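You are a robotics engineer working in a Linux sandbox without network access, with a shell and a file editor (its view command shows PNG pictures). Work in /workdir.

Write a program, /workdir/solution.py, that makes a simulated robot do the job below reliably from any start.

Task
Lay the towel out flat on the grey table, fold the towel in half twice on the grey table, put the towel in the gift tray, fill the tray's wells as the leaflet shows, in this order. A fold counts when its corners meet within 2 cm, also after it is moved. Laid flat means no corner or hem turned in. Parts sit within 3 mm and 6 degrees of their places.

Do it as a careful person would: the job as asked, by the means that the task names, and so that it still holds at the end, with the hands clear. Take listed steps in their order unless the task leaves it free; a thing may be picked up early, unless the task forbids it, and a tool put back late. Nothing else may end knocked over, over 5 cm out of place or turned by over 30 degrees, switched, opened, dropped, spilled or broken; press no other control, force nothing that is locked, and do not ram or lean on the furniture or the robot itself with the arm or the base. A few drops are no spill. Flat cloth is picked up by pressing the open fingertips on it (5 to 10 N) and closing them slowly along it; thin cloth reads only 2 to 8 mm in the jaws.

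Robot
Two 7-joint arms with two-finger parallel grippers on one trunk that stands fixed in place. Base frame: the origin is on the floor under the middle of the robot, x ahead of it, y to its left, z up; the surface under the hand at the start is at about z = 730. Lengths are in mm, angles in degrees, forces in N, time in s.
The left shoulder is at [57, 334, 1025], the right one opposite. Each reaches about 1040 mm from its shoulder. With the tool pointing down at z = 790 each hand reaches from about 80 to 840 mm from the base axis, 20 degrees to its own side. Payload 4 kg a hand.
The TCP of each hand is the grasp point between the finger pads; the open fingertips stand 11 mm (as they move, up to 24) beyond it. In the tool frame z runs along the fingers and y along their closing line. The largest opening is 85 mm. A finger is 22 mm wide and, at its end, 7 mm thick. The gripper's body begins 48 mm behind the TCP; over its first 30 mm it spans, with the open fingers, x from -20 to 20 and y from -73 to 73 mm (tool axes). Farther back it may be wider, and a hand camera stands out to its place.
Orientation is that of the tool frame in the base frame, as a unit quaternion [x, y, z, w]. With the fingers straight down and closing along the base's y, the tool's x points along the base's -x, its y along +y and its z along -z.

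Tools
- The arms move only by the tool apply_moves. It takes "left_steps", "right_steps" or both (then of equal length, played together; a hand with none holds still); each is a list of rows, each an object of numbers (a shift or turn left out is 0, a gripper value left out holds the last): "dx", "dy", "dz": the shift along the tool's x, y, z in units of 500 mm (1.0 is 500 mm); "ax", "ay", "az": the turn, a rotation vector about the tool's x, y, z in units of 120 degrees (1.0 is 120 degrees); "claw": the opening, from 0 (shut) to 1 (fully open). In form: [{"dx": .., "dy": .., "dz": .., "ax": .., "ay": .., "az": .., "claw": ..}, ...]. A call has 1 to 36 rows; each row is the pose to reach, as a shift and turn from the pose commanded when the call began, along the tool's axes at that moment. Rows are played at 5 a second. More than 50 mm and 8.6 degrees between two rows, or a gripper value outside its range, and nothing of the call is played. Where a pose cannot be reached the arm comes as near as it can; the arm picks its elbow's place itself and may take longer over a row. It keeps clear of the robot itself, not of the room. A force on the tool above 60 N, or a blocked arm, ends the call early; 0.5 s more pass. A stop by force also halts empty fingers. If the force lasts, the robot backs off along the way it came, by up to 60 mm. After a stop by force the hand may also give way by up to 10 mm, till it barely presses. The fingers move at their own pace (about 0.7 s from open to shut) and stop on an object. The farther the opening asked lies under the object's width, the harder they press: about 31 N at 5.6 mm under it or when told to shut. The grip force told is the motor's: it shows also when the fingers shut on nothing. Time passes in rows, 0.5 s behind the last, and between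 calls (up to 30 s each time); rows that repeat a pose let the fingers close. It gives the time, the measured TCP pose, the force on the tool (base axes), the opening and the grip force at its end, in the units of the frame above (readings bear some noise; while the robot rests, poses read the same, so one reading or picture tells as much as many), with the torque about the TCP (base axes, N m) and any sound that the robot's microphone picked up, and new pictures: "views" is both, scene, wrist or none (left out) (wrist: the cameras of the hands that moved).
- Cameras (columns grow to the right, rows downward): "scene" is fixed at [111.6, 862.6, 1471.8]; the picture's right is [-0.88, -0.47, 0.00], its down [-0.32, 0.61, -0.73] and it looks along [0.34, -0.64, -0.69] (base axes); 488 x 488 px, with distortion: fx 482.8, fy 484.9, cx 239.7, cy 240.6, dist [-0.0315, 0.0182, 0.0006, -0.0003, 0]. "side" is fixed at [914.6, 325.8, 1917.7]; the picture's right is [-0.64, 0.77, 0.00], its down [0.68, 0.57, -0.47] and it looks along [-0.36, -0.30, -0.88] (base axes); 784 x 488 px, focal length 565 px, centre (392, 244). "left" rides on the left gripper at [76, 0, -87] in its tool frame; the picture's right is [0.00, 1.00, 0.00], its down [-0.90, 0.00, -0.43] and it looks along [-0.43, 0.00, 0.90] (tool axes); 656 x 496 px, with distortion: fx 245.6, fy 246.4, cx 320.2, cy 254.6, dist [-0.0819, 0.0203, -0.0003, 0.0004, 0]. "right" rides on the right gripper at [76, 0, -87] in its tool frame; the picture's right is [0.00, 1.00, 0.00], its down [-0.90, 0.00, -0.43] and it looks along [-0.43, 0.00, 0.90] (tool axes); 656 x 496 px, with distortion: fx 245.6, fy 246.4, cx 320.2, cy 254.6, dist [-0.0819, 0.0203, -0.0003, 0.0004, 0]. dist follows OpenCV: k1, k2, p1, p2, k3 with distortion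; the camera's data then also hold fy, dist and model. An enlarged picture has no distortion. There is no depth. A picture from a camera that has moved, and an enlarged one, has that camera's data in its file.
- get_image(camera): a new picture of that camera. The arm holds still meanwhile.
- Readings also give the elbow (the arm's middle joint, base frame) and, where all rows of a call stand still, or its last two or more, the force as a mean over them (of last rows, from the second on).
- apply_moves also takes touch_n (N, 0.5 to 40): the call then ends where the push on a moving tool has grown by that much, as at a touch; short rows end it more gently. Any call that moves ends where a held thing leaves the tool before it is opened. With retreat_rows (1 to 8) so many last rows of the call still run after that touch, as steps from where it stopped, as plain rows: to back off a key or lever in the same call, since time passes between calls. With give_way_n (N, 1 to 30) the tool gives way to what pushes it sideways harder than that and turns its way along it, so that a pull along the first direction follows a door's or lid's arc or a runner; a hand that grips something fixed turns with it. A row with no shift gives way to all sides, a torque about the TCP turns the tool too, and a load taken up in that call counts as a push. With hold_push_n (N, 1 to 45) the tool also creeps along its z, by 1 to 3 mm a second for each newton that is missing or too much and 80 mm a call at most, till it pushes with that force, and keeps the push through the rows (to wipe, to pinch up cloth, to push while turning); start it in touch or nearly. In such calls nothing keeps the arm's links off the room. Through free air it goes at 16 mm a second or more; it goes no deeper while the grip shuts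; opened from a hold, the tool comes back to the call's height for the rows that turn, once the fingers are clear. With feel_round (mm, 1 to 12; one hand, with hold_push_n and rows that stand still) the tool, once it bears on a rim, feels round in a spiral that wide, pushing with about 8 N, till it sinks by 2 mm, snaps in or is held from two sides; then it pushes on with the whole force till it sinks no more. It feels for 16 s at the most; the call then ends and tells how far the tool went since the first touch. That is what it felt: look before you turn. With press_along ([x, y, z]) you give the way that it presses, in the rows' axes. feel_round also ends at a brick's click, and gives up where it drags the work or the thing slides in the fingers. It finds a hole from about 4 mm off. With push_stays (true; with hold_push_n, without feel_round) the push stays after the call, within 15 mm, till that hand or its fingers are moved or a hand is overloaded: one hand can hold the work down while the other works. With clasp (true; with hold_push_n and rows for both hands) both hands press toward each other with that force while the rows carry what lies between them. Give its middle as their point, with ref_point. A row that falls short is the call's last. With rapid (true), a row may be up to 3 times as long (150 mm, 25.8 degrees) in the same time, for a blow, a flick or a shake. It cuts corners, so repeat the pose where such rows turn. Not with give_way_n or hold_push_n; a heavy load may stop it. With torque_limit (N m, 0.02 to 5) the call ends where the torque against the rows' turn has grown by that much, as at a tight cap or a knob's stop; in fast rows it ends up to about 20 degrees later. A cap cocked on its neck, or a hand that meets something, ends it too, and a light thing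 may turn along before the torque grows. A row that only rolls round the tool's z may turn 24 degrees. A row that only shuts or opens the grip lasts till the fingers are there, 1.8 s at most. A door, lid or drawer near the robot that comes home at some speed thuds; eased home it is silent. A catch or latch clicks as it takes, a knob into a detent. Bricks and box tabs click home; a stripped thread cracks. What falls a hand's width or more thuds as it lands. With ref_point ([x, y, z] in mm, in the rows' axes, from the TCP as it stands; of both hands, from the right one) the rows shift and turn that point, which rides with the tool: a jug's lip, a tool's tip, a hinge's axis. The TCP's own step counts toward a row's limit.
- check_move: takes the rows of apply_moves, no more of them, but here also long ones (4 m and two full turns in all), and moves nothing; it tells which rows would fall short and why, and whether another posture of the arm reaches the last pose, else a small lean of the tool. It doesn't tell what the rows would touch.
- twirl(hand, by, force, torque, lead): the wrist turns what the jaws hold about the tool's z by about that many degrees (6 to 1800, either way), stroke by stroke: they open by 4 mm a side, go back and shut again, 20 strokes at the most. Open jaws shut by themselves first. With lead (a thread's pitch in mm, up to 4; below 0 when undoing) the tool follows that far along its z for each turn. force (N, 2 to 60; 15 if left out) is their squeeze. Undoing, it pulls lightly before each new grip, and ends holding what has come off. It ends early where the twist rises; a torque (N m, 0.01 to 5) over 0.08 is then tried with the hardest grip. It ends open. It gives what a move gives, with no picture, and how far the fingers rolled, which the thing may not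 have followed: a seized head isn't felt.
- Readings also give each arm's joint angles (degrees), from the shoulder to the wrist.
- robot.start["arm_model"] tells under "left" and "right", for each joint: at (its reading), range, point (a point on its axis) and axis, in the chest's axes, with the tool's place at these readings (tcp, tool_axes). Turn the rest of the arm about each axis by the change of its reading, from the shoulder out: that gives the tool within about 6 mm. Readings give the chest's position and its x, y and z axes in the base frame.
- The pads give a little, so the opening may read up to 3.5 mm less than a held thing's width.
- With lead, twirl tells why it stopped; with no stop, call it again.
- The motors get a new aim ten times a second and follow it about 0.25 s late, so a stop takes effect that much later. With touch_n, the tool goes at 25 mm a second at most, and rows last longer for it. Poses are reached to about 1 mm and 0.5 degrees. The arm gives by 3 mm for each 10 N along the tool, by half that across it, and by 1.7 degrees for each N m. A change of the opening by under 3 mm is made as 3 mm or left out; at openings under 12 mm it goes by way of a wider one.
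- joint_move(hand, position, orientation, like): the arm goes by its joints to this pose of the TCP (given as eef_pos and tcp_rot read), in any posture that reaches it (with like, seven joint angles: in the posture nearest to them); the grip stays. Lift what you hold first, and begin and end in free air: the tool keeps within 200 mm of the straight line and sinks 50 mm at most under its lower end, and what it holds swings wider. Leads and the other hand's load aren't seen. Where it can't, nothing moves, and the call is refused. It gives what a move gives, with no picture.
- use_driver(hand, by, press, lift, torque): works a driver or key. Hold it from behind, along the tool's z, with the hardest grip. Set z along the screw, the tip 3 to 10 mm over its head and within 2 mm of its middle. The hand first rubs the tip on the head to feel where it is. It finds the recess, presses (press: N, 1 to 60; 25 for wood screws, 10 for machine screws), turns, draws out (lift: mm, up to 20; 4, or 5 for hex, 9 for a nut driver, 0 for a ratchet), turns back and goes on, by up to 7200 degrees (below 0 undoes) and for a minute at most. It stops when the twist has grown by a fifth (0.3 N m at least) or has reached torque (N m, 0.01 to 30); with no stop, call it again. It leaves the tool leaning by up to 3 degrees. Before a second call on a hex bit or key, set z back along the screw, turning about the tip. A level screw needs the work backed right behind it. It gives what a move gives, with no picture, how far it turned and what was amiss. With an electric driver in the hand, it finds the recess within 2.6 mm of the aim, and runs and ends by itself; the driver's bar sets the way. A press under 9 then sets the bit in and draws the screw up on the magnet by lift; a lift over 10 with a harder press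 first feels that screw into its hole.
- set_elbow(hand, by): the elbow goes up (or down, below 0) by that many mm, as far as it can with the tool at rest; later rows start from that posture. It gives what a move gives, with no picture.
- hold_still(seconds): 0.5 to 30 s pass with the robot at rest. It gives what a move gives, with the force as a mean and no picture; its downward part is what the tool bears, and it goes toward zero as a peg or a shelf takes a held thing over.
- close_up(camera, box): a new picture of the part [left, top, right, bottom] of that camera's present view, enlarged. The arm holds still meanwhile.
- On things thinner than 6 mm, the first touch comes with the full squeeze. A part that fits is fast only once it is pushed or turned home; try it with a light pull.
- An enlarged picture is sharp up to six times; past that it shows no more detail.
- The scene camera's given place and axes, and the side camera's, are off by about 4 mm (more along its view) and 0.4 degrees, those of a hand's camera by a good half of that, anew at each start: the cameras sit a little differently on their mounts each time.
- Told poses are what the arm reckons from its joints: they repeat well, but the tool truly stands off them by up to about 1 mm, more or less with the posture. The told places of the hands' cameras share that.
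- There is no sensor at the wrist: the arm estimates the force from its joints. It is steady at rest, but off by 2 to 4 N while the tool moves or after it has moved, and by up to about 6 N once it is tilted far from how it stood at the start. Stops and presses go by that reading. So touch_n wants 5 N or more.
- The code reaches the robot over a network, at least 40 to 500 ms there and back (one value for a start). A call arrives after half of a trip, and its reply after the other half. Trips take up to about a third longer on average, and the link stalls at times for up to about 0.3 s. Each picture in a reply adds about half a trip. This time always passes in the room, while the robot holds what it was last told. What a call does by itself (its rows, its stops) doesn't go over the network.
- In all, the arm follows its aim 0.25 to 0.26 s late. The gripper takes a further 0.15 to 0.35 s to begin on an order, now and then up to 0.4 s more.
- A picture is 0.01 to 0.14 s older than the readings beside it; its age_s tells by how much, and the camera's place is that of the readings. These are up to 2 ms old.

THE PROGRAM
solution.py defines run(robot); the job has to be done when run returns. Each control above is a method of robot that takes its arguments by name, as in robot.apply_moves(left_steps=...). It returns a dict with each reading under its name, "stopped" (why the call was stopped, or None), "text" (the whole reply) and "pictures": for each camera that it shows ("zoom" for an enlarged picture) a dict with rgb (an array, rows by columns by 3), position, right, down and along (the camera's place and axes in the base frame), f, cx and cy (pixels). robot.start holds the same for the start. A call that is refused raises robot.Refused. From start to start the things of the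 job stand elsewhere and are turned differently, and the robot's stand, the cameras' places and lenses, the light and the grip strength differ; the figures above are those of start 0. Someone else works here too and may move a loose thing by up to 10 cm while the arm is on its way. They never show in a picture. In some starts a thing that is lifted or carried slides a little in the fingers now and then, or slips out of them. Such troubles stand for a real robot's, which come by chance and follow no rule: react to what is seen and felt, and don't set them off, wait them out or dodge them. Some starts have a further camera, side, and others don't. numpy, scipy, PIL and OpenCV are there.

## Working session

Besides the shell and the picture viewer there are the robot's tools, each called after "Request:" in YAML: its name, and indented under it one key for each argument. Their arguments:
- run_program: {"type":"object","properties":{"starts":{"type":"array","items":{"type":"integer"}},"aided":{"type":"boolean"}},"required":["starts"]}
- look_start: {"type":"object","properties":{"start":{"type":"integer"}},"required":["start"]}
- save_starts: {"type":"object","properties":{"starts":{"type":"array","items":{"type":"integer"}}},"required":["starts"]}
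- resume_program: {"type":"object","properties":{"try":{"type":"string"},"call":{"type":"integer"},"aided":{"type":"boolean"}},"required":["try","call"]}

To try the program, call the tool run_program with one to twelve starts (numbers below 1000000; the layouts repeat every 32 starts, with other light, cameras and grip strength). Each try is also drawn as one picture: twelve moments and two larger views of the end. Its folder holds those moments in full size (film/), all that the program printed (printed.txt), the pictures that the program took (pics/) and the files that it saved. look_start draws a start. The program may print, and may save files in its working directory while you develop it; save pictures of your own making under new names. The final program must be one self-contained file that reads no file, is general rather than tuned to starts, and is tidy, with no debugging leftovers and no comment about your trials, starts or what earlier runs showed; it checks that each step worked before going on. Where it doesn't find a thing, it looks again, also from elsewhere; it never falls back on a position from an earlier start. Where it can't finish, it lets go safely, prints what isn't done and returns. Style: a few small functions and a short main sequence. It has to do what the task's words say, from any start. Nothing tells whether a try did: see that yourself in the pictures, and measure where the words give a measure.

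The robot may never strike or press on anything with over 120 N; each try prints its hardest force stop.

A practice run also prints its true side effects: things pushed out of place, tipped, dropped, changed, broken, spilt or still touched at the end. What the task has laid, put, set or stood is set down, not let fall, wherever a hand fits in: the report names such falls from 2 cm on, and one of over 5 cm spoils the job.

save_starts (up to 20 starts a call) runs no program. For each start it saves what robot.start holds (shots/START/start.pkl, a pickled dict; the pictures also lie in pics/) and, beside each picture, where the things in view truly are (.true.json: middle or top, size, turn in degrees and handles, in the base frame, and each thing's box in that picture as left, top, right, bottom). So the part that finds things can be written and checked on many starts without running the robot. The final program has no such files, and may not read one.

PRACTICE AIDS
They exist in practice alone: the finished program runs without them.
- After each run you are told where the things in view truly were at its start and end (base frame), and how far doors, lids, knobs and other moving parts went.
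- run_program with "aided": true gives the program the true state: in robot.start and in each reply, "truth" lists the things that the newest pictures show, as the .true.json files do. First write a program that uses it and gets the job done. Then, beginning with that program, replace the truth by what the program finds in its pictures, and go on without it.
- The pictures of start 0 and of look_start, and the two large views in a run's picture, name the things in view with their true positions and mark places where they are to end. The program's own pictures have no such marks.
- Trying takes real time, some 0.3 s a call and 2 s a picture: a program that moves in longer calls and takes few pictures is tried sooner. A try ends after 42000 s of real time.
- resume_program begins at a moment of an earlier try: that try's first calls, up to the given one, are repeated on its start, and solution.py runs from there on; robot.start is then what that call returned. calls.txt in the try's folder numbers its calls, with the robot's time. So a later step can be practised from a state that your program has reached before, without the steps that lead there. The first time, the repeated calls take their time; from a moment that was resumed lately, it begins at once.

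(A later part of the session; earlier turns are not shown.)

```bash
cd /workdir; cat runs/145_start210/log.txt | cut -c1-220 | head -220; ls runs/145_start210; cat dev/p1.py; cat dev/dbg.py
```

```text
    8 site [380.0, -472.0, 0.0] 0.00 185.0 533.0 -329.0 367.0
   11 s01_towel #6 share 0.19 sides [119, 175, 123, 286] blunt 49 open 0.19 
   24   pinch r(399,-118) lean 0 w 10.5 F 9
   42   untwist right [15, -27, 75, 99, 26, 88, 147] [-43, 21, 0, 68, 0, 90, 43]
   45 s02_parts spool(467,265)[ye 2] spool(341,163)[te 2] spool(237,7)[cr 2] cedar(483,90)[ce 1] cedar(249,184)[ce 3] 
   48 s03_parts spool(467,264)[ye 3] soap(548,118)[so 3] cedar(482,89)[ce 3] 
   58   untwist left [59, -4, -16, 113, 0, 86, -75] [-2, 4, -8, 90, 0, 85, -5]
   62   untwist left [-13, -4, -11, 112, 0, 81, 2] [-11, 4, -11, 90, 0, 85, 0]
   65   SHORT l [-8, 8, 1018, 180, 0, 0] at [22, 33, 1024, 180] m can: row 13 (row 13: the arm would meet the robot's body; short by 40.0 mm and 0.0 degrees) right_eef_pos: [399.5, -650.2, 1109.9] right_tcp_rot: [1.0, 0.
   65 survey yellow:0.0 teal:0.0 cream:0.0 cedar:0.4 cedar:0.5 soap:0.3
   69 s04_parts spool(342,165)[te 1] 
   93 s07_parts spool(359,77)[te 1] 
  109   STOP row 25 (right hand): the held thing left the tool at [381.4, 499.7, 1042.5] [289.9, -437.4, 826.9]
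  115   insert 0 False [28.7, 151.4, 33.4]
  117 fill 0 False
  127   untwist left [-114, -28, -105, 71, -27, 99, 2] [-12, 4, -19, 90, 1, 85, -6]
  129 tray [373.5, -473.8, 0.1] match 0.00 contrast 0.00
  131 s08_parts spool(310,-386)[te 2] 
  135 s09_parts spool(309,-386)[te 2] 
  135   fish spool [309.9, -386.5] 0 [30, 30, 46] 0.26 ('teal m', [312.0, -387.0, 758.0], 157.0, 0)
  161 s10_parts spool(361,79)[te 2] spool(467,264)[ye 2] spool(238,7)[cr 2] cedar(483,91)[ce 1] cedar(249,184)[ce 3] 
  167 s11_parts spool(467,264)[ye 2] soap(548,118)[so 3] cedar(482,89)[ce 3] 
  178   untwist left [25, -5, -47, 110, -3, 75, -70] [-4, 4, -9, 90, 0, 85, -5]
  182   untwist left [1, -5, -16, 111, -1, 76, -18] [-7, 4, -13, 90, 1, 85, -6]
  186   SHORT l [-7, 8, 1018, 180, 0, 0] at [24, 31, 1022, 180] r [380, -412, 1020, -180, 0, 0] at [381, -411, 1022, -180] m can: row 13 (row 13: the arm would meet the robot's body; short by 39.0 mm and 0.0 degrees) rig
  186 survey teal:0.0 yellow:0.0 cream:0.1 cedar:0.4 cedar:0.4 soap:0.4
  199 s14_parts spool(362,80)[te 1] 
  228    peck -0.0,-0.6,19 t1
  232    peck 0.4,0.2,-1 t0
  232   insert 0 True [0.4, 0.2, -1.0]
  245 s16_parts spool(468,264)[ye 1] 
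  252   grasp failed left [468.5, 264.9, 748.0, 170.5, 0.0, 0.0] 52.4
  255 s17_parts spool(258,-589)[te 4] 
  260 s18_parts spool(406,266)[ye 2] spool(238,7)[cr 2] cedar(249,184)[ce 3] cedar(483,90)[ce 1] 
  266 s19_parts soap(548,118)[so 3] cedar(482,89)[ce 3] 
  273   SHORT l [-7, 8, 1018, 180, 0, 0] at [27, 17, 1019, 180] m can: row 16 (row 16: the arm would meet the robot's body; short by 34.0 mm and 0.0 degrees) right_eef_pos: [356.4, -474.9, 1043.2] right_tcp_rot: [1.0, 0.
  273 survey yellow:0.0 cream:0.1 cedar:0.4 cedar:0.4 soap:0.3
  276 s20_parts spool(407,267)[ye 1] 
  300 s23_parts spool(360,78)[ye 1] 
  329    peck 0.2,0.2,1 t0
  329   insert 1 True [0.2, 0.2, 1.3]
  350 s28_parts spool(298,-589)[ye 3] spool(257,-589)[te 4] 
  356 s29_parts spool(238,7)[cr 2] cedar(483,90)[ce 1] cedar(249,184)[ce 3] spool_LYING90(402,379)[ce 244] 
  361 s30_parts soap(548,118)[so 3] cedar(482,89)[ce 3] spool_LYING90(586,381)[so 262] 
  368   SHORT l [-8, 8, 1018, 180, 0, 0] at [27, 18, 1019, 180] m can: row 16 (row 16: the arm would meet the robot's body; short by 38.0 mm and 0.0 degrees) right_eef_pos: [359.0, -475.4, 1042.9] right_tcp_rot: [1.0, -0
  368 survey cream:0.1 cedar:0.4 cedar:0.4 soap:0.4
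  371 s31_parts spool(237,11)[cr 2] 
  396 s34_parts spool(360,78)[cr 1] 
  423    peck 0.2,-0.1,22 t0
  426    peck 1.2,0.5,22 t0
  430    peck -0.2,0.8,2 t0
  430   insert 2 True [-0.2, 0.8, 1.9]
  443 s36_parts cedar(483,90)[ce 2] 
  470 s39_parts cedar(360,80)[ce 1] 
  486   STOP row 15 (right hand): the held thing left the tool at [379.6, 500.2, 1042.7] [362.0, -259.4, 794.5]
  490   insert 3 False [-22.4, 329.9, 3.0]
  492 fill 3 False
  498 tray [373.6, -473.7, 0.1] match 0.00 contrast 0.00
  500 s40_parts spool(258,-589)[te 4] spool(299,-589)[ye 3] spool(340,-589)[cr 3] 
  502 s41_parts cedar(249,183)[ce 3] 
  505 s42_parts soap(548,118)[so 3] 
  509 s43_parts cedar_LYING90(360,-209)[ce 2] 
  512 survey cedar:0.4 cedarL:0.6 soap:0.3
  514 s45_parts cedar(249,186)[ce 2] 
  538 s48_parts cedar(358,78)[ce 1] 
  561   insert 3 False [-15.3, 54.7, 32.8]
  561   STOP row 20 (right hand): the held thing left the tool at [379.7, 500.1, 1042.5] [359.1, 7.6, 844.1]
  576 fill 3 False
  584 tray [373.9, -486.2, 0.2] match 0.00 contrast 0.00
  586 s50_parts spool(258,-602)[te 3] spool(299,-601)[ye 3] spool(340,-601)[cr 3] cedar_LYING85(359,-313)[ce 1] 
  589 s51_parts cedar_LYING31(447,93)[ce 1] 
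  592 s52_parts soap(548,119)[so 2] 
  596 s53_parts cedar(360,-306)[ce 6] 
  600 survey cedarL:0.7 cedar:0.8 soap:0.3
  603 s55_parts cedar_LYING30(448,93)[ce 2] 
  618 s56_parts cedar_LYING90(356,82)[ce 2] 
  634   stand_up cedar ('cedar ', [354.0, 80.0, 752.0], -89.0, 0)
  636 s57_parts spool(258,-602)[te 3] spool(299,-601)[ye 3] spool(340,-601)[cr 3] cedar_LYING85(359,-313)[ce 1] 
  640 s58_parts cedar(353,78)[ce 1] 
  644 s59_parts soap(548,118)[so 2] 
  647 s60_parts cedar(360,-306)[ce 6] 
  650 survey cedar:0.3 cedar:0.7 soap:0.3
  665 s64_parts cedar(354,79)[ce 1] 
  680   STOP row 15 (right hand): the held thing left the tool at [380.1, 498.2, 1046.0] [353.7, -247.0, 793.6]
  684   insert 3 False [-30.9, 354.7, 2.1]
  686 fill 3 False
  692 tray [373.7, -486.4, 0.3] match 0.00 contrast 0.00
  694 s65_parts spool(258,-602)[te 4] spool(340,-601)[cr 3] spool(299,-601)[ye 4] cedar_LYING85(359,-313)[ce 1] 
  700 s67_parts soap(548,118)[so 2] 
  703 s68_parts cedar_LYING91(349,-211)[ce 2] cedar(360,-306)[ce 6] 
  706 survey cedarL:0.6 cedar:0.8 soap:0.3
  710 s70_parts cedar_LYING91(350,-210)[ce 2] 
  723 s71_parts cedar_LYING90(358,80)[ce 3] 
  740   stand_up cedar []
  742 s72_parts spool(258,-601)[te 3] spool(340,-601)[cr 3] spool(299,-601)[ye 3] cedar_LYING84(359,-313)[ce 1] 
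  746 s73_parts cedar(358,79)[ce 2] 
  750 s74_parts soap(548,118)[so 2] 
  754 s75_parts cedar(360,-306)[ce 6] 
  757 survey cedar:0.3 cedar:0.8 soap:0.3
  772 s79_parts cedar(360,79)[ce 2] 
  794   insert 3 False [-15.2, 55.3, 33.6]
  804 fill 3 False
  811 tray [373.4, -498.3, 0.5] match 0.00 contrast 0.00
  814 s81_parts spool(258,-614)[te 5] spool(299,-613)[ye 4] spool(340,-613)[cr 4] cedar(360,-334)[ce 2] 
  817 s82_parts cedar(359,79)[ce 1] 
  820 s83_parts soap(548,118)[so 3] 
  823 s84_parts cedar(360,-326)[ce 6] 
  827 survey cedar:0.2 cedar:0.9 soap:0.3
  842 s88_parts cedar(360,80)[ce 1] 
  865   insert 3 False [-14.1, 54.9, 35.0]
  876 fill 3 False
  883 tray [373.3, -511.4, 1.0] match 0.00 contrast 0.00
  885 s90_parts spool(258,-629)[te 5] spool(300,-628)[ye 4] spool(341,-627)[cr 4] cedar_LYING88(360,-338)[ce 3] 
  888 s91_parts cedar(360,80)[so 194] 
  891 s92_parts soap(548,118)[so 2] 
  894 s93_parts cedar_LYING91(360,-334)[ce 2] 
  898 survey cedar:0.2 cedarL:0.8 soap:0.3
  913 s97_parts cedar(361,80)[so 192] 
  930   STOP row 27 (right hand): the held thing left the tool at [381.2, 498.9, 1045.8] [367.7, -487.0, 824.4]
  935   insert 3 False [-18.4, 139.6, 32.9]
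  938 fill 3 False
  944 tray [373.2, -524.3, 1.2] match 0.00 contrast 0.00
  946 s98_parts spool(259,-642)[te 5] spool(300,-641)[ye 5] spool(341,-640)[cr 3] cedar(362,-432)[ce 3] cedar(363,-359)[ce 3] 
  948 s99_parts cedar_LYING90(361,-357)[ce 3] cedar(363,-432)[ce 3] 
  948   fish cedar [363.1, -432.6] 1 [28, 28, 44] 0.67 ('cedar ', [366.0, -433.0, 757.0], 91.0, 180)
  971 s100_parts cedar(361,68)[so 195] 
  974 s101_parts soap(548,118)[so 3] 
  977 s102_parts cedar(363,-350)[ce 6] 
  980 survey cedar:0.3 cedar:0.9 soap:0.3
  995 s106_parts cedar(363,68)[so 193] 
 1018   insert 3 False [-16.6, 55.3, 34.5]
 1018   STOP row 15 (right hand): the held thing left the tool at [381.1, 487.0, 1045.8] [366.8, -181.9, 843.8]
 1044 fill 3 False
 1051 tray [373.0, -535.5, 2.0] match 0.00 contrast 0.00
 1054 s108_parts spool(301,-652)[ye 4] spool(259,-653)[te 4] spool(342,-651)[cr 3] 
 1060 s110_parts soap(548,118)[so 3] 
 1063 s111_parts cedar(365,-241)[ce 2] cedar_LYING96(360,-358)[ce 3] 
 1066 survey cedar:0.4 cedarL:0.9 soap:0.3
 1071 s113_parts cedar(365,-240)[ce 2] 
 1097 s116_parts cedar(359,62)[so 199] 
 1124    peck -1.3,-0.3,20 t180
 1127    peck 1.6,0.2,21 t180
 1129    peck 0.2,0.8,21 t180
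 1131    peck -0.0,0.6,21 t180
 1134    peck -1.4,-0.0,20 t180
 1136    peck -0.3,-0.4,21 t180
 1138    peck 0.7,-1.0,20 t180
 1141    peck 1.5,0.0,21 t180
 1143    peck 1.7,1.1,20 t180
 1145    peck 0.9,1.7,20 t179
 1148    peck -0.6,1.8,20 t180
 1150    peck -0.2,1.8,20 t180
 1152    peck -2.0,0.2,20 t180
 1154    peck -2.0,0.4,20 t180
 1157    peck -1.8,-0.9,20 t180
 1159    peck -0.5,-2.0,20 t180
 1161    peck 0.8,-1.3,20 t180
 1164    peck 0.2,-1.9,20 t180
 1166    peck 2.1,-0.9,20 t179
 1166   insert 3 False [2.1, -0.9, 20.1]
 1177 fill 3 False
 1185 tray [373.1, -541.7, 2.1] match 0.00 contrast 0.00
 1187 s118_parts spool(302,-659)[ye 4] spool(260,-660)[te 5] spool(343,-657)[cr 3] cedar_LYING88(359,-368)[ce 2] 
 1190 s119_parts cedar(359,62)[ce 2] 
 1193 s120_parts soap(548,118)[so 2] 
 1196 s121_parts cedar(360,-360)[ce 6] 
 1199 survey cedar:0.3 cedar:0.8 soap:0.2
 1199 CRASH Failed('well 4 (cedar) and those after it are still empty') [('run', 1750), ('run', 1586), ('fill_wells', 1550)]
 1199 END real 1293
calls.txt
film
film.png
log.txt
pics
printed.txt
s01_towel.jpg
s01_towel.pkl
s02_parts.pkl
s03_parts.pkl
s04_parts.pkl
s05_well.jpg
s05_well.pkl
s06_well.jpg
s06_well.pkl
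s07_parts.pkl
s08_parts.pkl
s09_parts.pkl
s100_parts.pkl
s101_parts.pkl
s102_parts.pkl
s103_parts.pkl
s104_well.jpg
s104_well.pkl
s105_well.jpg
s105_well.pkl
s106_parts.pkl
s107_well.jpg
s107_well.pkl
s108_parts.pkl
s109_parts.pkl
s10_parts.pkl
s110_parts.pkl
s111_parts.pkl
s112_parts.pkl
s113_parts.pkl
s114_well.jpg
s114_well.pkl
s115_well.jpg
s115_well.pkl
s116_parts.pkl
s117_well.jpg
s117_well.pkl
s118_parts.pkl
s119_parts.pkl
s11_parts.pkl
s120_parts.pkl
s121_parts.pkl
s122_parts.pkl
s12_well.jpg
s12_well.pkl
s13_well.jpg
s13_well.pkl
s14_parts.pkl
s15_well.jpg
s15_well.pkl
s16_parts.pkl
s17_parts.pkl
s18_parts.pkl
s19_parts.pkl
s20_parts.pkl
s21_well.jpg
s21_well.pkl
s22_well.jpg
s22_well.pkl
s23_parts.pkl
s24_well.jpg
s24_well.pkl
s25_parts.pkl
s26_parts.pkl
s27_parts.pkl
s28_parts.pkl
s29_parts.pkl
s30_parts.pkl
s31_parts.pkl
s32_well.jpg
s32_well.pkl
s33_well.jpg
s33_well.pkl
s34_parts.pkl
s35_well.jpg
s35_well.pkl
s36_parts.pkl
s37_well.jpg
s37_well.pkl
s38_well.jpg
s38_well.pkl
s39_parts.pkl
s40_parts.pkl
s41_parts.pkl
s42_parts.pkl
s43_parts.pkl
s44_parts.pkl
s45_parts.pkl
s46_well.jpg
s46_well.pkl
s47_well.jpg
s47_well.pkl
s48_parts.pkl
s49_well.jpg
s49_well.pkl
s50_parts.pkl
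s51_parts.pkl
s52_parts.pkl
s53_parts.pkl
s54_parts.pkl
s55_parts.pkl
s56_parts.pkl
s57_parts.pkl
s58_parts.pkl
s59_parts.pkl
s60_parts.pkl
s61_parts.pkl
s62_well.jpg
s62_well.pkl
s63_well.jpg
s63_well.pkl
s64_parts.pkl
s65_parts.pkl
s66_parts.pkl
s67_parts.pkl
s68_parts.pkl
s69_parts.pkl
s70_parts.pkl
s71_parts.pkl
s72_parts.pkl
s73_parts.pkl
s74_parts.pkl
s75_parts.pkl
s76_parts.pkl
s77_well.jpg
s77_well.pkl
s78_well.jpg
s78_well.pkl
s79_parts.pkl
s80_well.jpg
s80_well.pkl
s81_parts.pkl
s82_parts.pkl
s83_parts.pkl
s84_parts.pkl
s85_parts.pkl
s86_well.jpg
s86_well.pkl
s87_well.jpg
s87_well.pkl
s88_parts.pkl
s89_well.jpg
s89_well.pkl
s90_parts.pkl
s91_parts.pkl
s92_parts.pkl
s93_parts.pkl
s94_parts.pkl
s95_well.jpg
s95_well.pkl
s96_well.jpg
s96_well.pkl
s97_parts.pkl
s98_parts.pkl
s99_parts.pkl
solution.py
def drop_towel(hands,site):
    t=see_towel(hands,site); xy=t.middle; hand='left' if xy[1]>-100 else 'right'
    for up in (3,0,-2):
        if pinch(hands,{hand:on_cloth(hand,xy,up,nearest(90,easy_yaw(hand,xy),180))},70) or hands.width(hand)>1: break
    hands.lift([hand],330); y=-650 if hand=='right' else 750
    hands.move({hand:in_reach(hand,pose((site.near-130,y),TABLE+330,hands.aim[hand][3]))}); hands.grip([hand],85); hands.move({hand:hands.aim[hand]},wait=5)
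def tp(name,near):
    T=D.robot.get_image(camera='right').get('truth') or []
    t=[t for t in T if any(k in t['name'] for k in('spool','cedar','soap'))]; t=min(t,key=lambda t:length(near-t['centre'][:2]),default=None)
    return t
_move=Hands.move
def _mv(s,ways,**k):
    r=_move(s,ways,**k)
    if D.q is not None and k.get('step')==2:
        seat=D.q; m=s.measured('right',-180); t=tp('',m[:2])
        log('   peck','%.1f,%.1f,%.0f'%tuple((m-seat)[:3]),'t%s'%(t and t['tilt']))
    return r
Hands.move=_mv
_fw=fill_well
def fill_well(hands,site,k,part):
    r=_fw(hands,site,k,part); D.q=None; return r
_in=insert
def insert(hands,site,k,seat):
    D.q=seat; return _in(hands,site,k,seat)
def run(robot):
    hands=Hands(robot); site=Site(hands)
    if MODE(site):
        clear_room(hands,site)
        for _ in range(2):
            lay_flat(hands,site,_>0); r=first_fold(hands,site); log('first',r)
            if r: square_up(hands,site); break
            set_down(hands,site)
        return
    drop_towel(hands,site); fill_wells(hands,site)
# ---- debug wrapper (never part of the final program)
import pickle, time, functools
class D: match=0; contrast=0; spool=0; hang=0; flip=1; shares=((.06,.94),(.2,.8)); back=55; press=(2,5); only1=0; q=None; ims=[]; thick=(1.5,2.8); depth=(27,42); up=-1; snaps=0; sides=0; n=0; robot=None; hands=None; truth=None; t0=time.time(); tag=''; pulls=[]; folding=0
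def log(*a):
    with open('log.txt','a') as f: print('%5.0f'%(D.hands.now['clock'] if D.hands else 0),*[np.round(x,1).tolist() if isinstance(x,(np.ndarray,float,np.floating)) else x for x in a],file=f)
def true(name,cam='scene'):
    r=D.robot.get_image(camera=cam); return [t for t in r.get('truth') or [] if name in t['name']]
def tcorners():
    t=[t for t in D.truth or [] if t['name']=='towel']
    return (np.array(t[0]['own_corners']),t[0]['lies_open']) if t else (None,None)
def ttowel(tag=''):
    c,o=tcorners()
    if c is not None and tag=='hang': log('  hang z',(c[:,2]-730).astype(int).tolist())
    return c
def snap(name,P=None,size=700,cam='scene'):
    if P is None: r=D.robot.get_image(camera=cam); p=r['pictures'][cam]
    else:
        if not hasattr(D,cam): setattr(D,cam,D.robot.get_image(camera=cam)['pictures'][cam])
        c=getattr(D,cam); px=project(c,np.array(P,float)); H,W=c['rgb'].shape[:2]
        s=min(size*c['f']/((np.array(P)-c['position'])@c['along'])/2,W/2-1); sy=s*H/W
        x=np.clip(px[0],s,W-s-1);y=np.clip(px[1],sy,H-sy-1)
        r=D.robot.close_up(camera=cam,box=[int(v) for v in(x-s,y-sy,x+s,y+sy)]); p=r['pictures']['zoom']
    D.truth=r.get('truth'); D.n+=1; cv2.imwrite('s%02d_%s.jpg'%(D.n,name),p['rgb'][...,::-1]); ttowel(name)
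class Spy:
    def __init__(s,r): s.r=r; s.start=r.start; s.Refused=r.Refused; s.calls=0
    def __getattr__(s,k):
        f=getattr(s.r,k)
        def g(**a):
            r=f(**a); s.calls+=1
            if k=='close_up': D.zoom=r['pictures']['zoom']
            if r.get('truth') and r.get('pictures'): D.truth=r['truth']
            if r.get('stopped') and 'as much as was asked' not in r['stopped']: log('  STOP',r['stopped'].split(';')[0][11:],'at',np.array(r['left_eef_pos']),np.array(r['right_eef_pos']))
            return r
        return g
def keep(kind,**k):
    D.n+=1; name='s%02d_%s'%(D.n,kind); pickle.dump(dict(k,truth=D.truth),open(name+'.pkl','wb')); return name
def wrap(name,after):
    f=globals().get(name)
    def g(*a,**k):
        r=f(*a,**k); after(r,*a,**k); return r
    globals()[name]=g
_hi=Hands.__init__
def _hinit(s,r): _hi(s,r); D.hands=s
Hands.__init__=_hinit
_pl=Hands.play
def _play(s,rows,*a):
    r=_pl(s,rows,*a)
    if r=='fell short': log('  SHORT',*[x for h in rows for x in(h[0],rows[h][-1].round().astype(int).tolist(),'at',s.aim[h][:4].round().astype(int).tolist())],s.now['text'][s.now['text'].find('short')-60:][:200].replace('\n',' '))
    return r
Hands.play=_play
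def gaps():
    c,o=tcorners()
    return '' if c is None else 'open %.2f '%o+(' '.join('%d,%d'%tuple((c[i]-c[j])[:2]) for i in range(4) for j in range(i+1,4) if length(c[i]-c[j])<100) if o>.35 else quad())*D.folding
_ti=Towel.__init__
def _tinit(s,cam,*a,**k):
    name=keep('towel',cam=cam,args=a); _ti(s,cam,*a,**k); s.name=name
    if D.tag or s.mask is None: return
    im=s.plan.rgb[...,::-1].copy(); cv2.polylines(im,[outline(s.mask)],True,(0,0,255))
    c=ttowel()
    for i,q in enumerate(c if c is not None else []): cv2.circle(im,tuple(int(v) for v in q[:2]-s.plan.low),4,[(255,0,255),(0,255,255),(255,0,0),(0,255,0)][i],-1)
    s.im=im; cv2.imwrite(name+'.jpg',im.transpose(1,0,2)); q=s.corners()
    log(name,'#%d'%D.robot.calls,'share %.2f'%s.share,'sides',length(q-np.roll(q,-1,0)).round().astype(int).tolist(),'blunt %d'%max(length(s.ring-p).min() for p in q),gaps())
Towel.__init__=_tinit
_ec=two_views
def two_views(*a):
    D.tag='x'; r=_ec(*a); D.tag=''; D.folding=1; q=np.mean([t.corners() for t in r],0); c,o=tcorners()
    log('views #%d'%D.robot.calls,length(q-np.roll(q,-1,0)).round().astype(int).tolist(),gaps(),'true %.1f'%true_skew() if .4<r[0].share<.7 else ''); return r
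def _short(r,h,q,k,*a):
    cam=D.zoom; name=keep('short',cam=cam,q=q,k=k,a=a)
    z=(a or [733])[0]; inward,along=sides_at(q,k); u,v=np.meshgrid(np.arange(-16,72,.5),np.arange(-24,62,.5)); P=q[k]+np.outer(v,inward)+np.outer(u,along)
    rgb=np.dstack([shades(cam,cam['rgb'][...,c],P,z).reshape(u.shape) for c in(2,1,0)]); im=rgb.copy(); cv2.putText(im,'%.1f %.1f'%tuple(r[:2]),(10,160),0,.5,(0,128,255),2); cv2.imwrite(name+'.png',im)
    c,_=tcorners(); t=''
    if c is not None:
        c=c[length(c[:,:2]-r[2])<70]; c=c[np.argsort(-c[:,2])]; t=' '.join('%d,%d,%d'%((p[:2]-r[2])@along,(p[:2]-r[2])@inward,p[2]-730) for p in c)
        if len(c)>2: t+=' max %d'%max(length(a-b) for a in c for b in c)
    log('  short',name[:3],k,'%.0f/%.0f'%r[:2],'true',t)
wrap('shortfall',_short)
wrap('smooth_corner',lambda r,h,q,k,up:log('  smooth',k))
def true_skew():
    c,_=tcorners()
    if c is None: return 0
    top,low=(c[[0,3]],c[[1,2]]) if c[[0,3],2].mean()>c[[1,2],2].mean() else (c[[1,2]],c[[0,3]])
    return (top-low)[:,1].mean()
def _tips(r,t,*a):
    log('  hem %.2f span %d'%(r[1],length(r[0][0]-r[0][1])))
    for q in r[0]: cv2.circle(t.im,tuple(int(v) for v in q-t.plan.low),10,(0,0,255),2)
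    cv2.imwrite(t.name+'.jpg',t.im.transpose(1,0,2))
wrap('best_tips',_tips)
def quad(way=None):
    c,o=tcorners()
    if c is None: return ''
    c=c[np.argsort(-c[:,2])]; return ' '.join('%d,%d'%tuple(v) for v in (c-c.mean(0))[:,:2].round())+' max %d'%max(length(a-b) for a in c for b in c)
wrap('draw_out',lambda r,h,way,*a:log('  drawn',r,h.width('left'),h.width('right')))
def state(tag):
    h=D.hands
    if D.snaps: snap(tag,(*middle_of(h),745),330)
    else: D.truth=D.robot.get_image(camera='scene').get('truth')
    c,o=tcorners()
    if c is not None: log('  C',tag,*['%d,%d,%d'%tuple(v) for v in (c-(0,0,730)).round()],'w',h.width('left'),h.width('right'))
def pic2(tag):
    h=D.hands
    for n in BOTH:
        if n not in h.lens: h.picture(n)
        p=h.aim[n][:2]; cam=h.zoom(n,p-45,p+45,TABLE+15); im=cv2.resize(cam['rgb'][...,::-1],(330,250))
        cv2.putText(im,'%s %s %.1f'%(tag,n[0],h.width(n)),(5,20),0,.6,(0,0,255),2); D.ims.append(im); cv2.imwrite('m.jpg',np.hstack(D.ims))
wrap('lay_over',lambda r,*a:state('over'))
wrap('second_fold',lambda r,*a:r or log('  fold2',r))

wrap('pinch',lambda r,h,spots,*a,**k:log('  pinch',*['%s(%d,%d) lean %d w %.1f F %d'%(n[0],*spots[n][:2],length(spots[n][4:]),h.width(n),h.force(n)[2]) for n in spots]))
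wrap('stretch',lambda r,h,m:(log('  stretch',*D.pulls[:1],*D.pulls[1:][-5:],'w',h.width('left'),h.width('right')),open('pulls.txt','a').write(' '.join(D.pulls)+'\n'),D.pulls.clear()))
wrap('trail',lambda r,h,s,hand:log('  trail',hand))
wrap('draw_in',lambda r,*a:log('  draw_in'))
wrap('lay_down',lambda r,h,s,e:e and log('  to edge'))
def leaflet():
    r=D.robot.get_image(camera='scene'); t=[t for t in r.get('truth') or [] if 'leaf' in t['name'] and 'box' in t]
    if t:
        b=np.clip(t[0]['box'],0,487); cv2.imwrite('leaflet.jpg',D.robot.close_up(camera='scene',box=[int(b[0]),int((b[1]+b[3])/2-20),int(b[2]),int(b[3])])['pictures']['zoom']['rgb'][...,::-1])
_pi=parts_in
def parts_in(cam,low,high,fallen):
    name=keep('parts',cam=cam,args=(low,high),fallen=list(fallen)); D.spool=0; r=_pi(cam,low,high,fallen); o=[]
    T=[t for t in D.truth or [] if any(k in t['name'] for k in('spool','cedar','soap'))]
    for p in r:
        t=min(T,key=lambda t:length(p.xy-t['centre'][:2]),default=None)
        o.append('%s%s(%d,%d)'%(p.name,'' if p.stands else '_LYING%d'%p.turn,*p.xy)+('' if t is None else '[%s %.0f]'%(t['name'][:2],length(p.xy-t['centre'][:2]))))
    ((o or D.spool) and log(name,' '.join(o),'m%.2f'%D.spool if D.spool else '')); return r
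wrap('survey',lambda r,h,s,w,*a:log('survey',*['%s%s:%.1f'%(p.name,'' if p.stands else 'L',p.doubt) for p in r]))
wrap('grasp',lambda r,h,hand,g,w:r or log('  grasp failed',hand,g,h.width(hand)))
wrap('shake_out',lambda r,*a:(log('  shake_out'),setattr(D,'folding',0)))
wrap('settles_in_tray',lambda r,*a:log('  in tray',r))
_wv=well_in_view
def well_in_view(h,s,k):
    z=h.zoom; got=[]; h.zoom=lambda *a:(got.append(z(*a)),got[0])[1]
    r=_wv(h,s,k); del h.zoom; name=keep('well',cam=got[0],tray=s.tray.copy(),k=k); im=got[0]['rgb'][...,::-1].copy()
    for q in project(got[0],np.column_stack([r[0]+(well_rim(k)[0]-(WELLS[k][1],WELL_ROW))@turning(s.tray[2]).T,np.full(40,RIM)])): cv2.circle(im,tuple(int(v) for v in q),1,(255,0,0),-1)
    cv2.imwrite(name+'.jpg',im); r[1]>.65 or log('  well',k,r[0],'c %.2f'%r[1]); return r
def _filled(r,h,s,k,*a):
    r or log('fill',k,r)
wrap('fill_well',_filled)
_mt=Site.measure_tray
def _mtr(s,*a): _mt(s,*a); log('tray',s.tray,'match %.2f contrast %.2f'%(D.match,D.contrast))
Site.measure_tray=_mtr
_un=Hands.untwist
def _unt(s):
    q={h:s.now[h+'_joint angles'] for h in BOTH}; _un(s)
    for h in BOTH:
        if q[h][1]<0 or abs(q[h][0])>110: log('  untwist',h,np.array(q[h]).astype(int).tolist(),np.array(s.now[h+'_joint angles']).astype(int).tolist())
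Hands.untwist=_unt
def tpart(xy):
    t=[t for t in D.robot.get_image(camera='right').get('truth') or [] if any(k in t['name'] for k in('spool','cedar','soap'))]
    t=min(t,key=lambda t:length(xy-t['centre'][:2]),default=None); return t and (t['name'][:6],t['centre'],t['yaw'],t['tilt'])
_fi=fish_out
def fish_out(h,s,p):
    log('  fish',p.name,p.xy,'%d'%p.turn,np.array(p.size),'%.2f'%p.doubt,tpart(p.xy)); _fi(h,s,p)
wrap('stand_up',lambda r,h,p:log('  stand_up',p.name,tpart(p.xy) or [(t['name'][:6],t['tilt']) for t in true(p.name)]))
_si=Site.__init__
def _sinit(s,h): _si(s,h); log('site',s.tray,'%.2f'%D.match,s.near,s.far,s.right,s.left)
Site.__init__=_sinit
wrap('out_of_tray',lambda r,*a:log('  out_of_tray'))
wrap('insert',lambda r,h,s,k,seat:log('  insert',k,r,h.measured('right',-180)[:3]-seat[:3]))
_run=run
def run(robot):
    D.robot=Spy(robot)
    try: _run(D.robot)
    except Exception as e:
        import traceback; log("CRASH",repr(e),[(f.name,f.lineno) for f in traceback.extract_tb(e.__traceback__)][-4:])
    finally: log('END real %.0f'%(time.time()-D.t0))
_eu=even_up
def even_up(h,q,floor,c):
    r=_eu(h,q,floor,c); log('  even',r,'#%d'%D.robot.calls); return r or D.force
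D.force=0
```

```bash
cd /workdir; sed -n 1,330p src/c_cloth.py
```

```text
# ---------------------------------------------------------------- seeing the towel

TOWEL = np.array([293, 410])
CORNERS = np.array([[-1, -1], [1, -1], [1, 1], [-1, 1]])


class Towel:
    """The towel's outline on a level plane."""

    def __init__(self, cam, low, high, z=TABLE + 3):
        self.plan = Plan(cam, low, high, z)
        maps = tints(self.plan.rgb)
        self.teal = morph((maps[1] < -.3) & (maps[2] > -.25) & self.plan.seen, cv2.MORPH_OPEN, 1)
        bodies = blobs(morph(self.teal, cv2.MORPH_CLOSE, 11), 3000)
        self.mask = None
        if bodies:
            self.trace(bodies[0], maps)

    def trace(self, body, maps):
        """Adds the pale stripes and hems to the teal body."""
        around = morph(body, cv2.MORPH_DILATE, 30)
        table = ~morph(body, cv2.MORPH_DILATE, 12) & (abs(maps[1:]) < .2).all(0)
        _, red, blue = (image - blurred(image * table, 20) / (blurred(table, 20) + 1e-6) for image in maps)
        narrow = morph(maps[0], cv2.MORPH_TOPHAT, 12)
        stripes = (narrow > .13) & (maps[0] > .12) | (narrow - blue > .17) & (blue < -.05) & (narrow > .03)
        mask = around & ((red < -.17) & (blue > -.25) | stripes & (blue > -.35) & (red < .15))
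        mask = morph(morph(mask, cv2.MORPH_CLOSE, 3), cv2.MORPH_OPEN, 2) | morph(body, cv2.MORPH_ERODE, 4)
        self.body, self.mask = body, ndimage.binary_fill_holes(blobs(mask)[0])
        self.ring = self.plan.places(outline(self.mask))
        self.middle = self.plan.xy[self.mask].mean(0)
        self.share = self.mask.sum() / TOWEL.prod()
        dy, dx = np.gradient(blurred(self.teal, 1.5))
        ways = (dx + 1j * dy) ** 2 * morph(self.mask, cv2.MORPH_ERODE, 5)
        self.grain = [blurred(part, 7) for part in (ways.real, ways.imag, abs(ways))]

    def spot(self, site, tip, along, depth):
        """Where to pinch close to a tip so that both fingers, closing across a way, bear on cloth."""
        grid = np.dstack(np.meshgrid(np.arange(-34, 35), np.arange(-34, 35)))
        patch = (abs(grid @ along) < 13) & (abs(grid @ across(along)) < 31)
        cover = cv2.filter2D(self.mask.astype(np.float32), -1, patch / patch.sum())
        x, y = np.moveaxis(self.plan.xy, -1, 0)
        free = self.mask & (x > site.near + 15) & (x < site.far) & (y > site.right + 28 + 22 * abs(along[0]))
        merit = cover - .008 * abs(length(self.plan.xy - tip) - depth) + 9 * free
        return self.plan.xy.reshape(-1, 2)[merit.argmax()]

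    def tips(self):
        return cv2.approxPolyDP(cv2.convexHull(self.ring.astype(np.float32)), 5, True)[:, 0].astype(float)

    def hem_share(self, tips):
        """How much of the line between two tips the stripes meet squarely, as they do a long hem that lies on top."""
        along = unit(tips[1] - tips[0])
        band = np.linspace(*tips, 40)[:, None] + np.outer(np.arange(-24, 25, 6), across(along))
        real, imag, total = (self.plan.at(image, band) for image in self.grain)
        return (((real - 1j * imag) * (along @ (1, 1j)) ** 2).real > .75 * total + .001).any(1).mean()

    def corners(self):
        """Where the sides of a four-sided outline meet, from the near right corner on by the far right one."""
        frame = turning(nearest(cv2.minAreaRect(self.ring.astype(np.float32))[2], 0, 90))
        corners = []
        for signs in CORNERS:
            local = self.ring @ frame * signs
            away, lines = local.max(0) - local, []
            for k in (0, 1):
                side = (away[:, k] > np.maximum(away[:, 1 - k], 15)) & (away[:, k] < 100) & (away[:, 1 - k] < 70)
                lines.append(cv2.fitLine(self.ring[side].astype(np.float32), cv2.DIST_L1, 0, .01, .01).reshape(2, 2)
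                             if side.sum() > 10 else np.array([frame[:, k], self.middle]))
            normals = np.array([across(way) for way, _ in lines])
            corners.append(np.linalg.lstsq(normals, [n @ line[1] for n, line in zip(normals, lines)], rcond=None)[0])
        return np.array(corners)

    def blunt(self):
        """How far the outline stays from each corner."""
        return np.array([length(self.ring - corner).min() for corner in self.corners()])

    def is_oblong(self, size, under, over, sharp=12):
        """Whether the outline has four sharp corners and sides of about these lengths."""
        corners = self.corners()
        excess = length(corners - np.roll(corners, -1, 0)) - np.tile(size, 2)
        return (excess > -np.resize(under, 4)).all() and excess.max() < over and self.blunt().max() < sharp

    def box(self):
        """The corners of the least rectangle round the teal body, in the same order."""
        box = cv2.boxPoints(cv2.minAreaRect(self.plan.xy[self.body].astype(np.float32)))
        return box[(box @ CORNERS.T).argmax(0)]

    def has_flap(self):
        """Whether part of a packet's top is turned back, so that its stripes cross the others."""
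        _, along = sides_at(self.box(), 0)
        real, imag, total = (image[morph(self.body, cv2.MORPH_ERODE, 8)] for image in self.grain)
        return total[((real - 1j * imag) * (along @ (1, 1j)) ** 2).real < 0].sum() > .12 * total.sum()


def see_towel(hands, site, height=430, turn=0):
    """The towel on the table, looked for farther afield if it is not where it is worked on."""
    for wider, aside in ((0, 0), (90, 0), (90, 220)):
        low, high = (site.near - 20, site.right - 30 + aside), (site.far + 30 + wider, site.right + 550 + aside)
        towel = Towel(hands.look("left" if low[1] > -275 else "right", low, high, height, turn=turn), low, high)
        if towel.mask is not None:
            return towel
    raise Failed("the towel was not found on the table")


def two_views(hands, site):
    """The towel as seen with the hand turned both ways, which evens out how its camera is mounted."""
    return [see_towel(hands, site, 480, turn) for turn in (-90, 90)]


def sides_at(corners, k):
    """The ways from a near corner along the hem and along the side edge."""
    return unit(corners[3 - k] - corners[k]), unit(corners[k ^ 1] - corners[k])


def shortfall(hands, corners, k, z=TABLE + 3, slant=0):
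    """How far within the side edge a folded towel's top layer ends near a corner, at the hem and a stripe farther on.

    On a whole layer the stripes run square to that edge; where the layer ends, they break off. Seen at a slant
    from outside, a layer that stands up falls shorter. The corner itself, as seen from close by, comes last.
    """
    inward, along = sides_at(corners, k)
    middle = corners[k] + 20 * inward + 28 * along
    hand = "left" if middle[1] > -100 else "right"
    cam = hands.look(hand, middle - 50, middle + 50, 290, z, aside=-290 * slant * inward)
    u, v = np.meshgrid(np.arange(-16, 72, .5), np.arange(-24, 62, .5))
    places, inner = corners[k] + np.outer(v, inward) + np.outer(u, along), (v > 15) & (u > 8)
    red, green = (shades(cam, blurred(cam["rgb"][..., c], .7), places, z).reshape(u.shape) + 6 for c in (0, 1))
    tint = np.log(red / green)
    teal = morph(tint < np.percentile(tint[inner], (25, 92)).mean(), cv2.MORPH_OPEN, 1)
    side = np.percentile(np.where(teal, v, v.max()).min(0)[u[0] > 12], 20)
    hem = np.median(np.where(teal, u, u.max()).min(1)[v[:, 0] > side + 15])
    dv, du = np.gradient(blurred(red, 1.5) / np.ptp(np.percentile(red[inner], (25, 92))))
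    broken = ndimage.binary_opening((abs(dv) > np.maximum(abs(du), .08)) & (u > hem - 9), np.ones((1, 9)))
    shorts = [v[broken & part].max(initial=side) - side for part in (u < hem + 20, u > hem + 24)]
    return *shorts, corners[k] + side * inward + hem * along


def best_tips(towel, side):
    """The two tips that likeliest end a long hem, rather on a given side, and how much of that hem shows.

    Where no hem shows, they are the tips farthest apart.
    """
    pairs = [np.array(tips) for tips in itertools.combinations(towel.tips(), 2)]
    spans = np.array([length(first - second) for first, second in pairs])
    shown = np.array([towel.hem_share(tips) for tips in pairs]) * (spans > 240)
    sides = (np.mean(pairs, axis=1) - towel.middle) @ side
    k = np.argmax(np.minimum(shown, .8) - abs(spans - 405) / 400 + sides / 3000 - (shown < .4))
    return (pairs[k], shown[k]) if shown[k] >= .4 else (pairs[spans.argmax()], 0)


# ---------------------------------------------------------------- handling the towel

LEFT_HAND_LIMIT = -475       # the left hand works in a tray whose middle is no farther right than this
PATIENCE = 3000              # s, after which the towel is not spread again


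def on_cloth(hand, xy, up, yaw, lean=(0, 0)):
    """The pose with both fingertips this far above the table; it leans only across their closing line."""
    p = in_reach(hand, pose(xy, TABLE + up, yaw, lean), heading(yaw))
    return shifted(p, z=6 * np.sin(np.radians(length(p[4:]))))


def pair_of(first, second, up, bound_for=None):
    """Poses for the hands at two places, closing across the line between them; close together, they keep back to back."""
    out, y = unit(first - second), (first + (second if bound_for is None else bound_for))[1]
    if (out[1] if abs(out[1]) > .35 else out[0] * y) < 0:
        first, second, out = second, first, -out
    span, poses = length(first - second), {}
    for hand, xy, way in (("left", first, -out), ("right", second, out)):
        easy = easy_yaw(hand, xy)
        yaw = nearest(bearing(way), easy)
        if span > 240 or abs(yaw - easy) > 165:
            yaw = nearest(yaw, easy + (nearest(bearing(out), 90) - 90) / 2, 180)
        poses[hand] = on_cloth(hand, xy, up, yaw, 7 * way * (span < 170))
    return kept_apart(poses)


def kept_apart(poses):
    """The poses, with the nearer hand leaning as well where the farther one's wrist would lean into it."""
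    near, far = sorted(BOTH, key=lambda hand: poses[hand][0])
    way = unit(poses[far][:2] - poses[near][:2])
    wrists = {hand: p[:2] - WRIST * axes(p)[:2, 2] for hand, p in poses.items()}
    lean = np.degrees(max(0, 178 - length(wrists[far] - wrists[near])) / WRIST)
    return {**poses, near: poses[near] + pose((0, 0), lean / 10, 0, lean * way)}


def holding(hands):
    return [hand for hand in BOTH if 1 < hands.width(hand) < 15]


def closing(spot, openings, way=0 * X, lower=0):
    """Poses that keep the fingertips on the cloth as they shut or part.

    Where a way is given, the finger on that side rests at the spot and the other one moves, that much lower.
    """
    for k, opening in enumerate(openings):
        short = np.hypot(57, 5.5) - np.sqrt(57 ** 2 - (opening / 2 - 5.5) ** 2)     # parted fingers reach less far
        tilt = lower * min(1 / (opening + 7), .05)
        shift = -way * opening / 2 if way.any() else k % 2 * 1.5 * heading(spot[3])
        yield spot + pose(shift, -short - tilt * opening / 2, 0, np.degrees(tilt) * way)


def come_down(hands, goals, opening):
    """Sets the parted fingertips down gently; returns whether they got there."""
    ways = {hand: [shifted(goal, z=up) for up in (22, 8, 3, 0)] for hand, goal in goals.items()}
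    return not (hands.travel({hand: shifted(goal, z=45) for hand, goal in goals.items()}, claw=opening)
                or hands.move(ways, step=25, wait=2))


def pinch(hands, spots, opening=48, *scoop):
    """Presses the fingertips on the cloth and shuts them slowly; returns whether all these hands hold it."""
    openings = np.linspace(opening, 0, opening // 4 + 1)
    ways = {hand: list(closing(spot, openings, *scoop)) for hand, spot in spots.items()}
    if not come_down(hands, {hand: way[0] for hand, way in ways.items()}, opening):
        return False
    hands.play({hand: way[1:] for hand, way in ways.items()}, openings[1:], {})
    hands.grip(spots, 0)
    return set(spots) <= set(holding(hands))


def let_go(hands, which, opening=40):
    hands.move({hand: hands.aim[hand] for hand in which}, claw=opening)
    hands.lift([hand for hand in which if hands.aim[hand][2] < TABLE + 200], 70, step=25)


def take_tips(hands, site, towel, tips):
    for depth, up in ((0, -1.5), (35, -3)):
        spots = pair_of(*(towel.spot(site, tip, unit(tips[0] - tips[1]), depth) for tip in tips), up)
        if length(spots["left"][:2] - spots["right"][:2]) < 120 or not all(map(reaches, BOTH, spots.values())):
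            return False
        if pinch(hands, spots):
            return True
        let_go(hands, BOTH)
    return False


def gap_of(hands):
    return hands.aim["left"][:2] - hands.aim["right"][:2]


def middle_of(hands):
    return (hands.aim["left"][:2] + hands.aim["right"][:2]) / 2


def lead(hands, path, step=25, rigid=False, wait=0):
    """Leads both hands along (middle, height, gap from the right hand to the left one, and maybe a lean along x).

    Led rigidly, they keep their leans along the gap.
    """
    steps, before = [], unit(gap_of(hands))
    for middle, up, gap, *lean in path:
        poses = {}
        for hand in BOTH:
            yaw = hands.aim[hand][3] + nearest(bearing(gap) - bearing(before), 0)
            own = hands.aim[hand][4:] @ before if rigid else -7 * SIDE[hand] * (length(gap) < 170)
            p = pose(middle + SIDE[hand] * gap / 2, TABLE + up, yaw, sum(lean) * X + own * unit(gap))
            poses[hand] = in_reach(hand, in_reach(hand, p, across(unit(gap))))
        steps.append(kept_apart(poses))
    return hands.move({hand: [poses[hand] for poses in steps] for hand in BOTH}, step=step, wait=wait)


def hang_up(hands, site):
    """Lifts the towel clear of the table, with the hands side by side."""
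    gap, middle = gap_of(hands), middle_of(hands)
    turn = nearest(90 - bearing(gap), 0)
    return lead(hands, [(middle + t * (site.middle - middle), 100 + 250 * t, turning(t * turn) @ gap)
                        for t in (0, .33, .67, 1)], 35)


def stretch(hands, most):
    """Parts the hands step by step till the cloth begins to pull."""
    pulls = []
    while length(gap_of(hands)) < most and len(holding(hands)) == 2:
        if hands.move({hand: shifted(hands.aim[hand], 6 * SIDE[hand] * Y) for hand in BOTH}, wait=1):
            return
        pulls.append((hands.force("right") - hands.force("left"))[1] / 2)
        if pulls[-1] > np.median(pulls) + 2.5:
            return


def lay_down(hands, site, to_edge):
    """Draws the hanging towel out on the table; the hem that hangs over the near edge cannot stay turned in."""
    gap = gap_of(hands)
    y = max(site.middle[1], min(site.right + 50 + gap[1] / 2, 345))
    if to_edge:
        path = ((340, 315, 0, 0), (340, 305, 0, 0), (340, 304, 0, 0), (330, 295, 0, 0), (240, 255, 0, 0), (150, 175, 0, 0),
                (15, 25, 0, -12), (-10, 14, 0, -15))
    else:
        path = ((-25, 320, 0, 0), (-25, 240, 0, 0), (-25, 235, 0, 0), (70, 215, 0, 0), (283, 15, 0, 0), (303, 3, 40, 0))
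    return lead(hands, [(np.array([site.near + x, y]), up, gap - slack * Y, lean) for x, up, slack, lean in path], 30)


def trail(hands, site, hand):
    """Lets the towel hang from one hand and lays it down, so that the corner that hung lowest comes to lie bare."""
    way, yaw = -SIDE[hand] * Y, nearest(90, easy_yaw(hand, site.middle), 180)
    path = [in_reach(hand, pose(site.middle + on * way, TABLE + up, yaw))
            for on, up in ((-230, 490), (-215, 420), (-140, 330), (150, 20), (170, 3))]
    let_go(hands, [OTHER[hand]])
    hands.travel({hand: hands.aim[hand], **hands.out_of_way(hand, path[-1][1])})
    hands.move({hand: path}, step=30)


def set_down(hands, site):
    """Lets go of the towel, lowering it onto the free table first if it hangs."""
    held = holding(hands)
    if any(hands.aim[hand][1] < site.right + 20 for hand in held):
        hands.lift(held, 80, step=20)
        by = site.right + 60 - min(hands.aim[hand][1] for hand in held)
        hands.move({hand: in_reach(hand, pose(hands.aim[hand][:2] + by * Y, *hands.aim[hand][2:4])) for hand in held}, step=20)
    if any(hands.aim[hand][2] > TABLE + 20 for hand in held):
        hands.move({hand: in_reach(hand, pose(np.maximum(hands.aim[hand][:2], (site.near + 60, site.right + 40)),
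                                              TABLE + 12, hands.aim[hand][3])) for hand in held}, step=20)
    let_go(hands, BOTH)


def shake_out(hands, site, towel):
    """Takes as few layers as it can at the near left tip and lets the others fall open."""
    tip = max(towel.tips(), key=lambda tip: tip[1] - 2 * tip[0])
    xy = towel.spot(site, tip, Y, 0)
    hand = "left" if xy[1] > -200 else "right"
    for up in (11, 8.5, 6, 3.5, 1, -2):
        if pinch(hands, {hand: on_cloth(hand, xy, up, nearest(90, easy_yaw(hand, xy), 180))}):
            trail(hands, site, hand)
            break
    set_down(hands, site)


def spread(hands, site, towel, tips, whole_hem):
    """Lifts the towel by two tips, draws them apart and lays it down."""
    if not take_tips(hands, site, towel, tips):
        return shake_out(hands, site, see_towel(hands, site))
    to_edge = whole_hem and (towel.middle - tips[0]) @ across(gap_of(hands)) < 0
```

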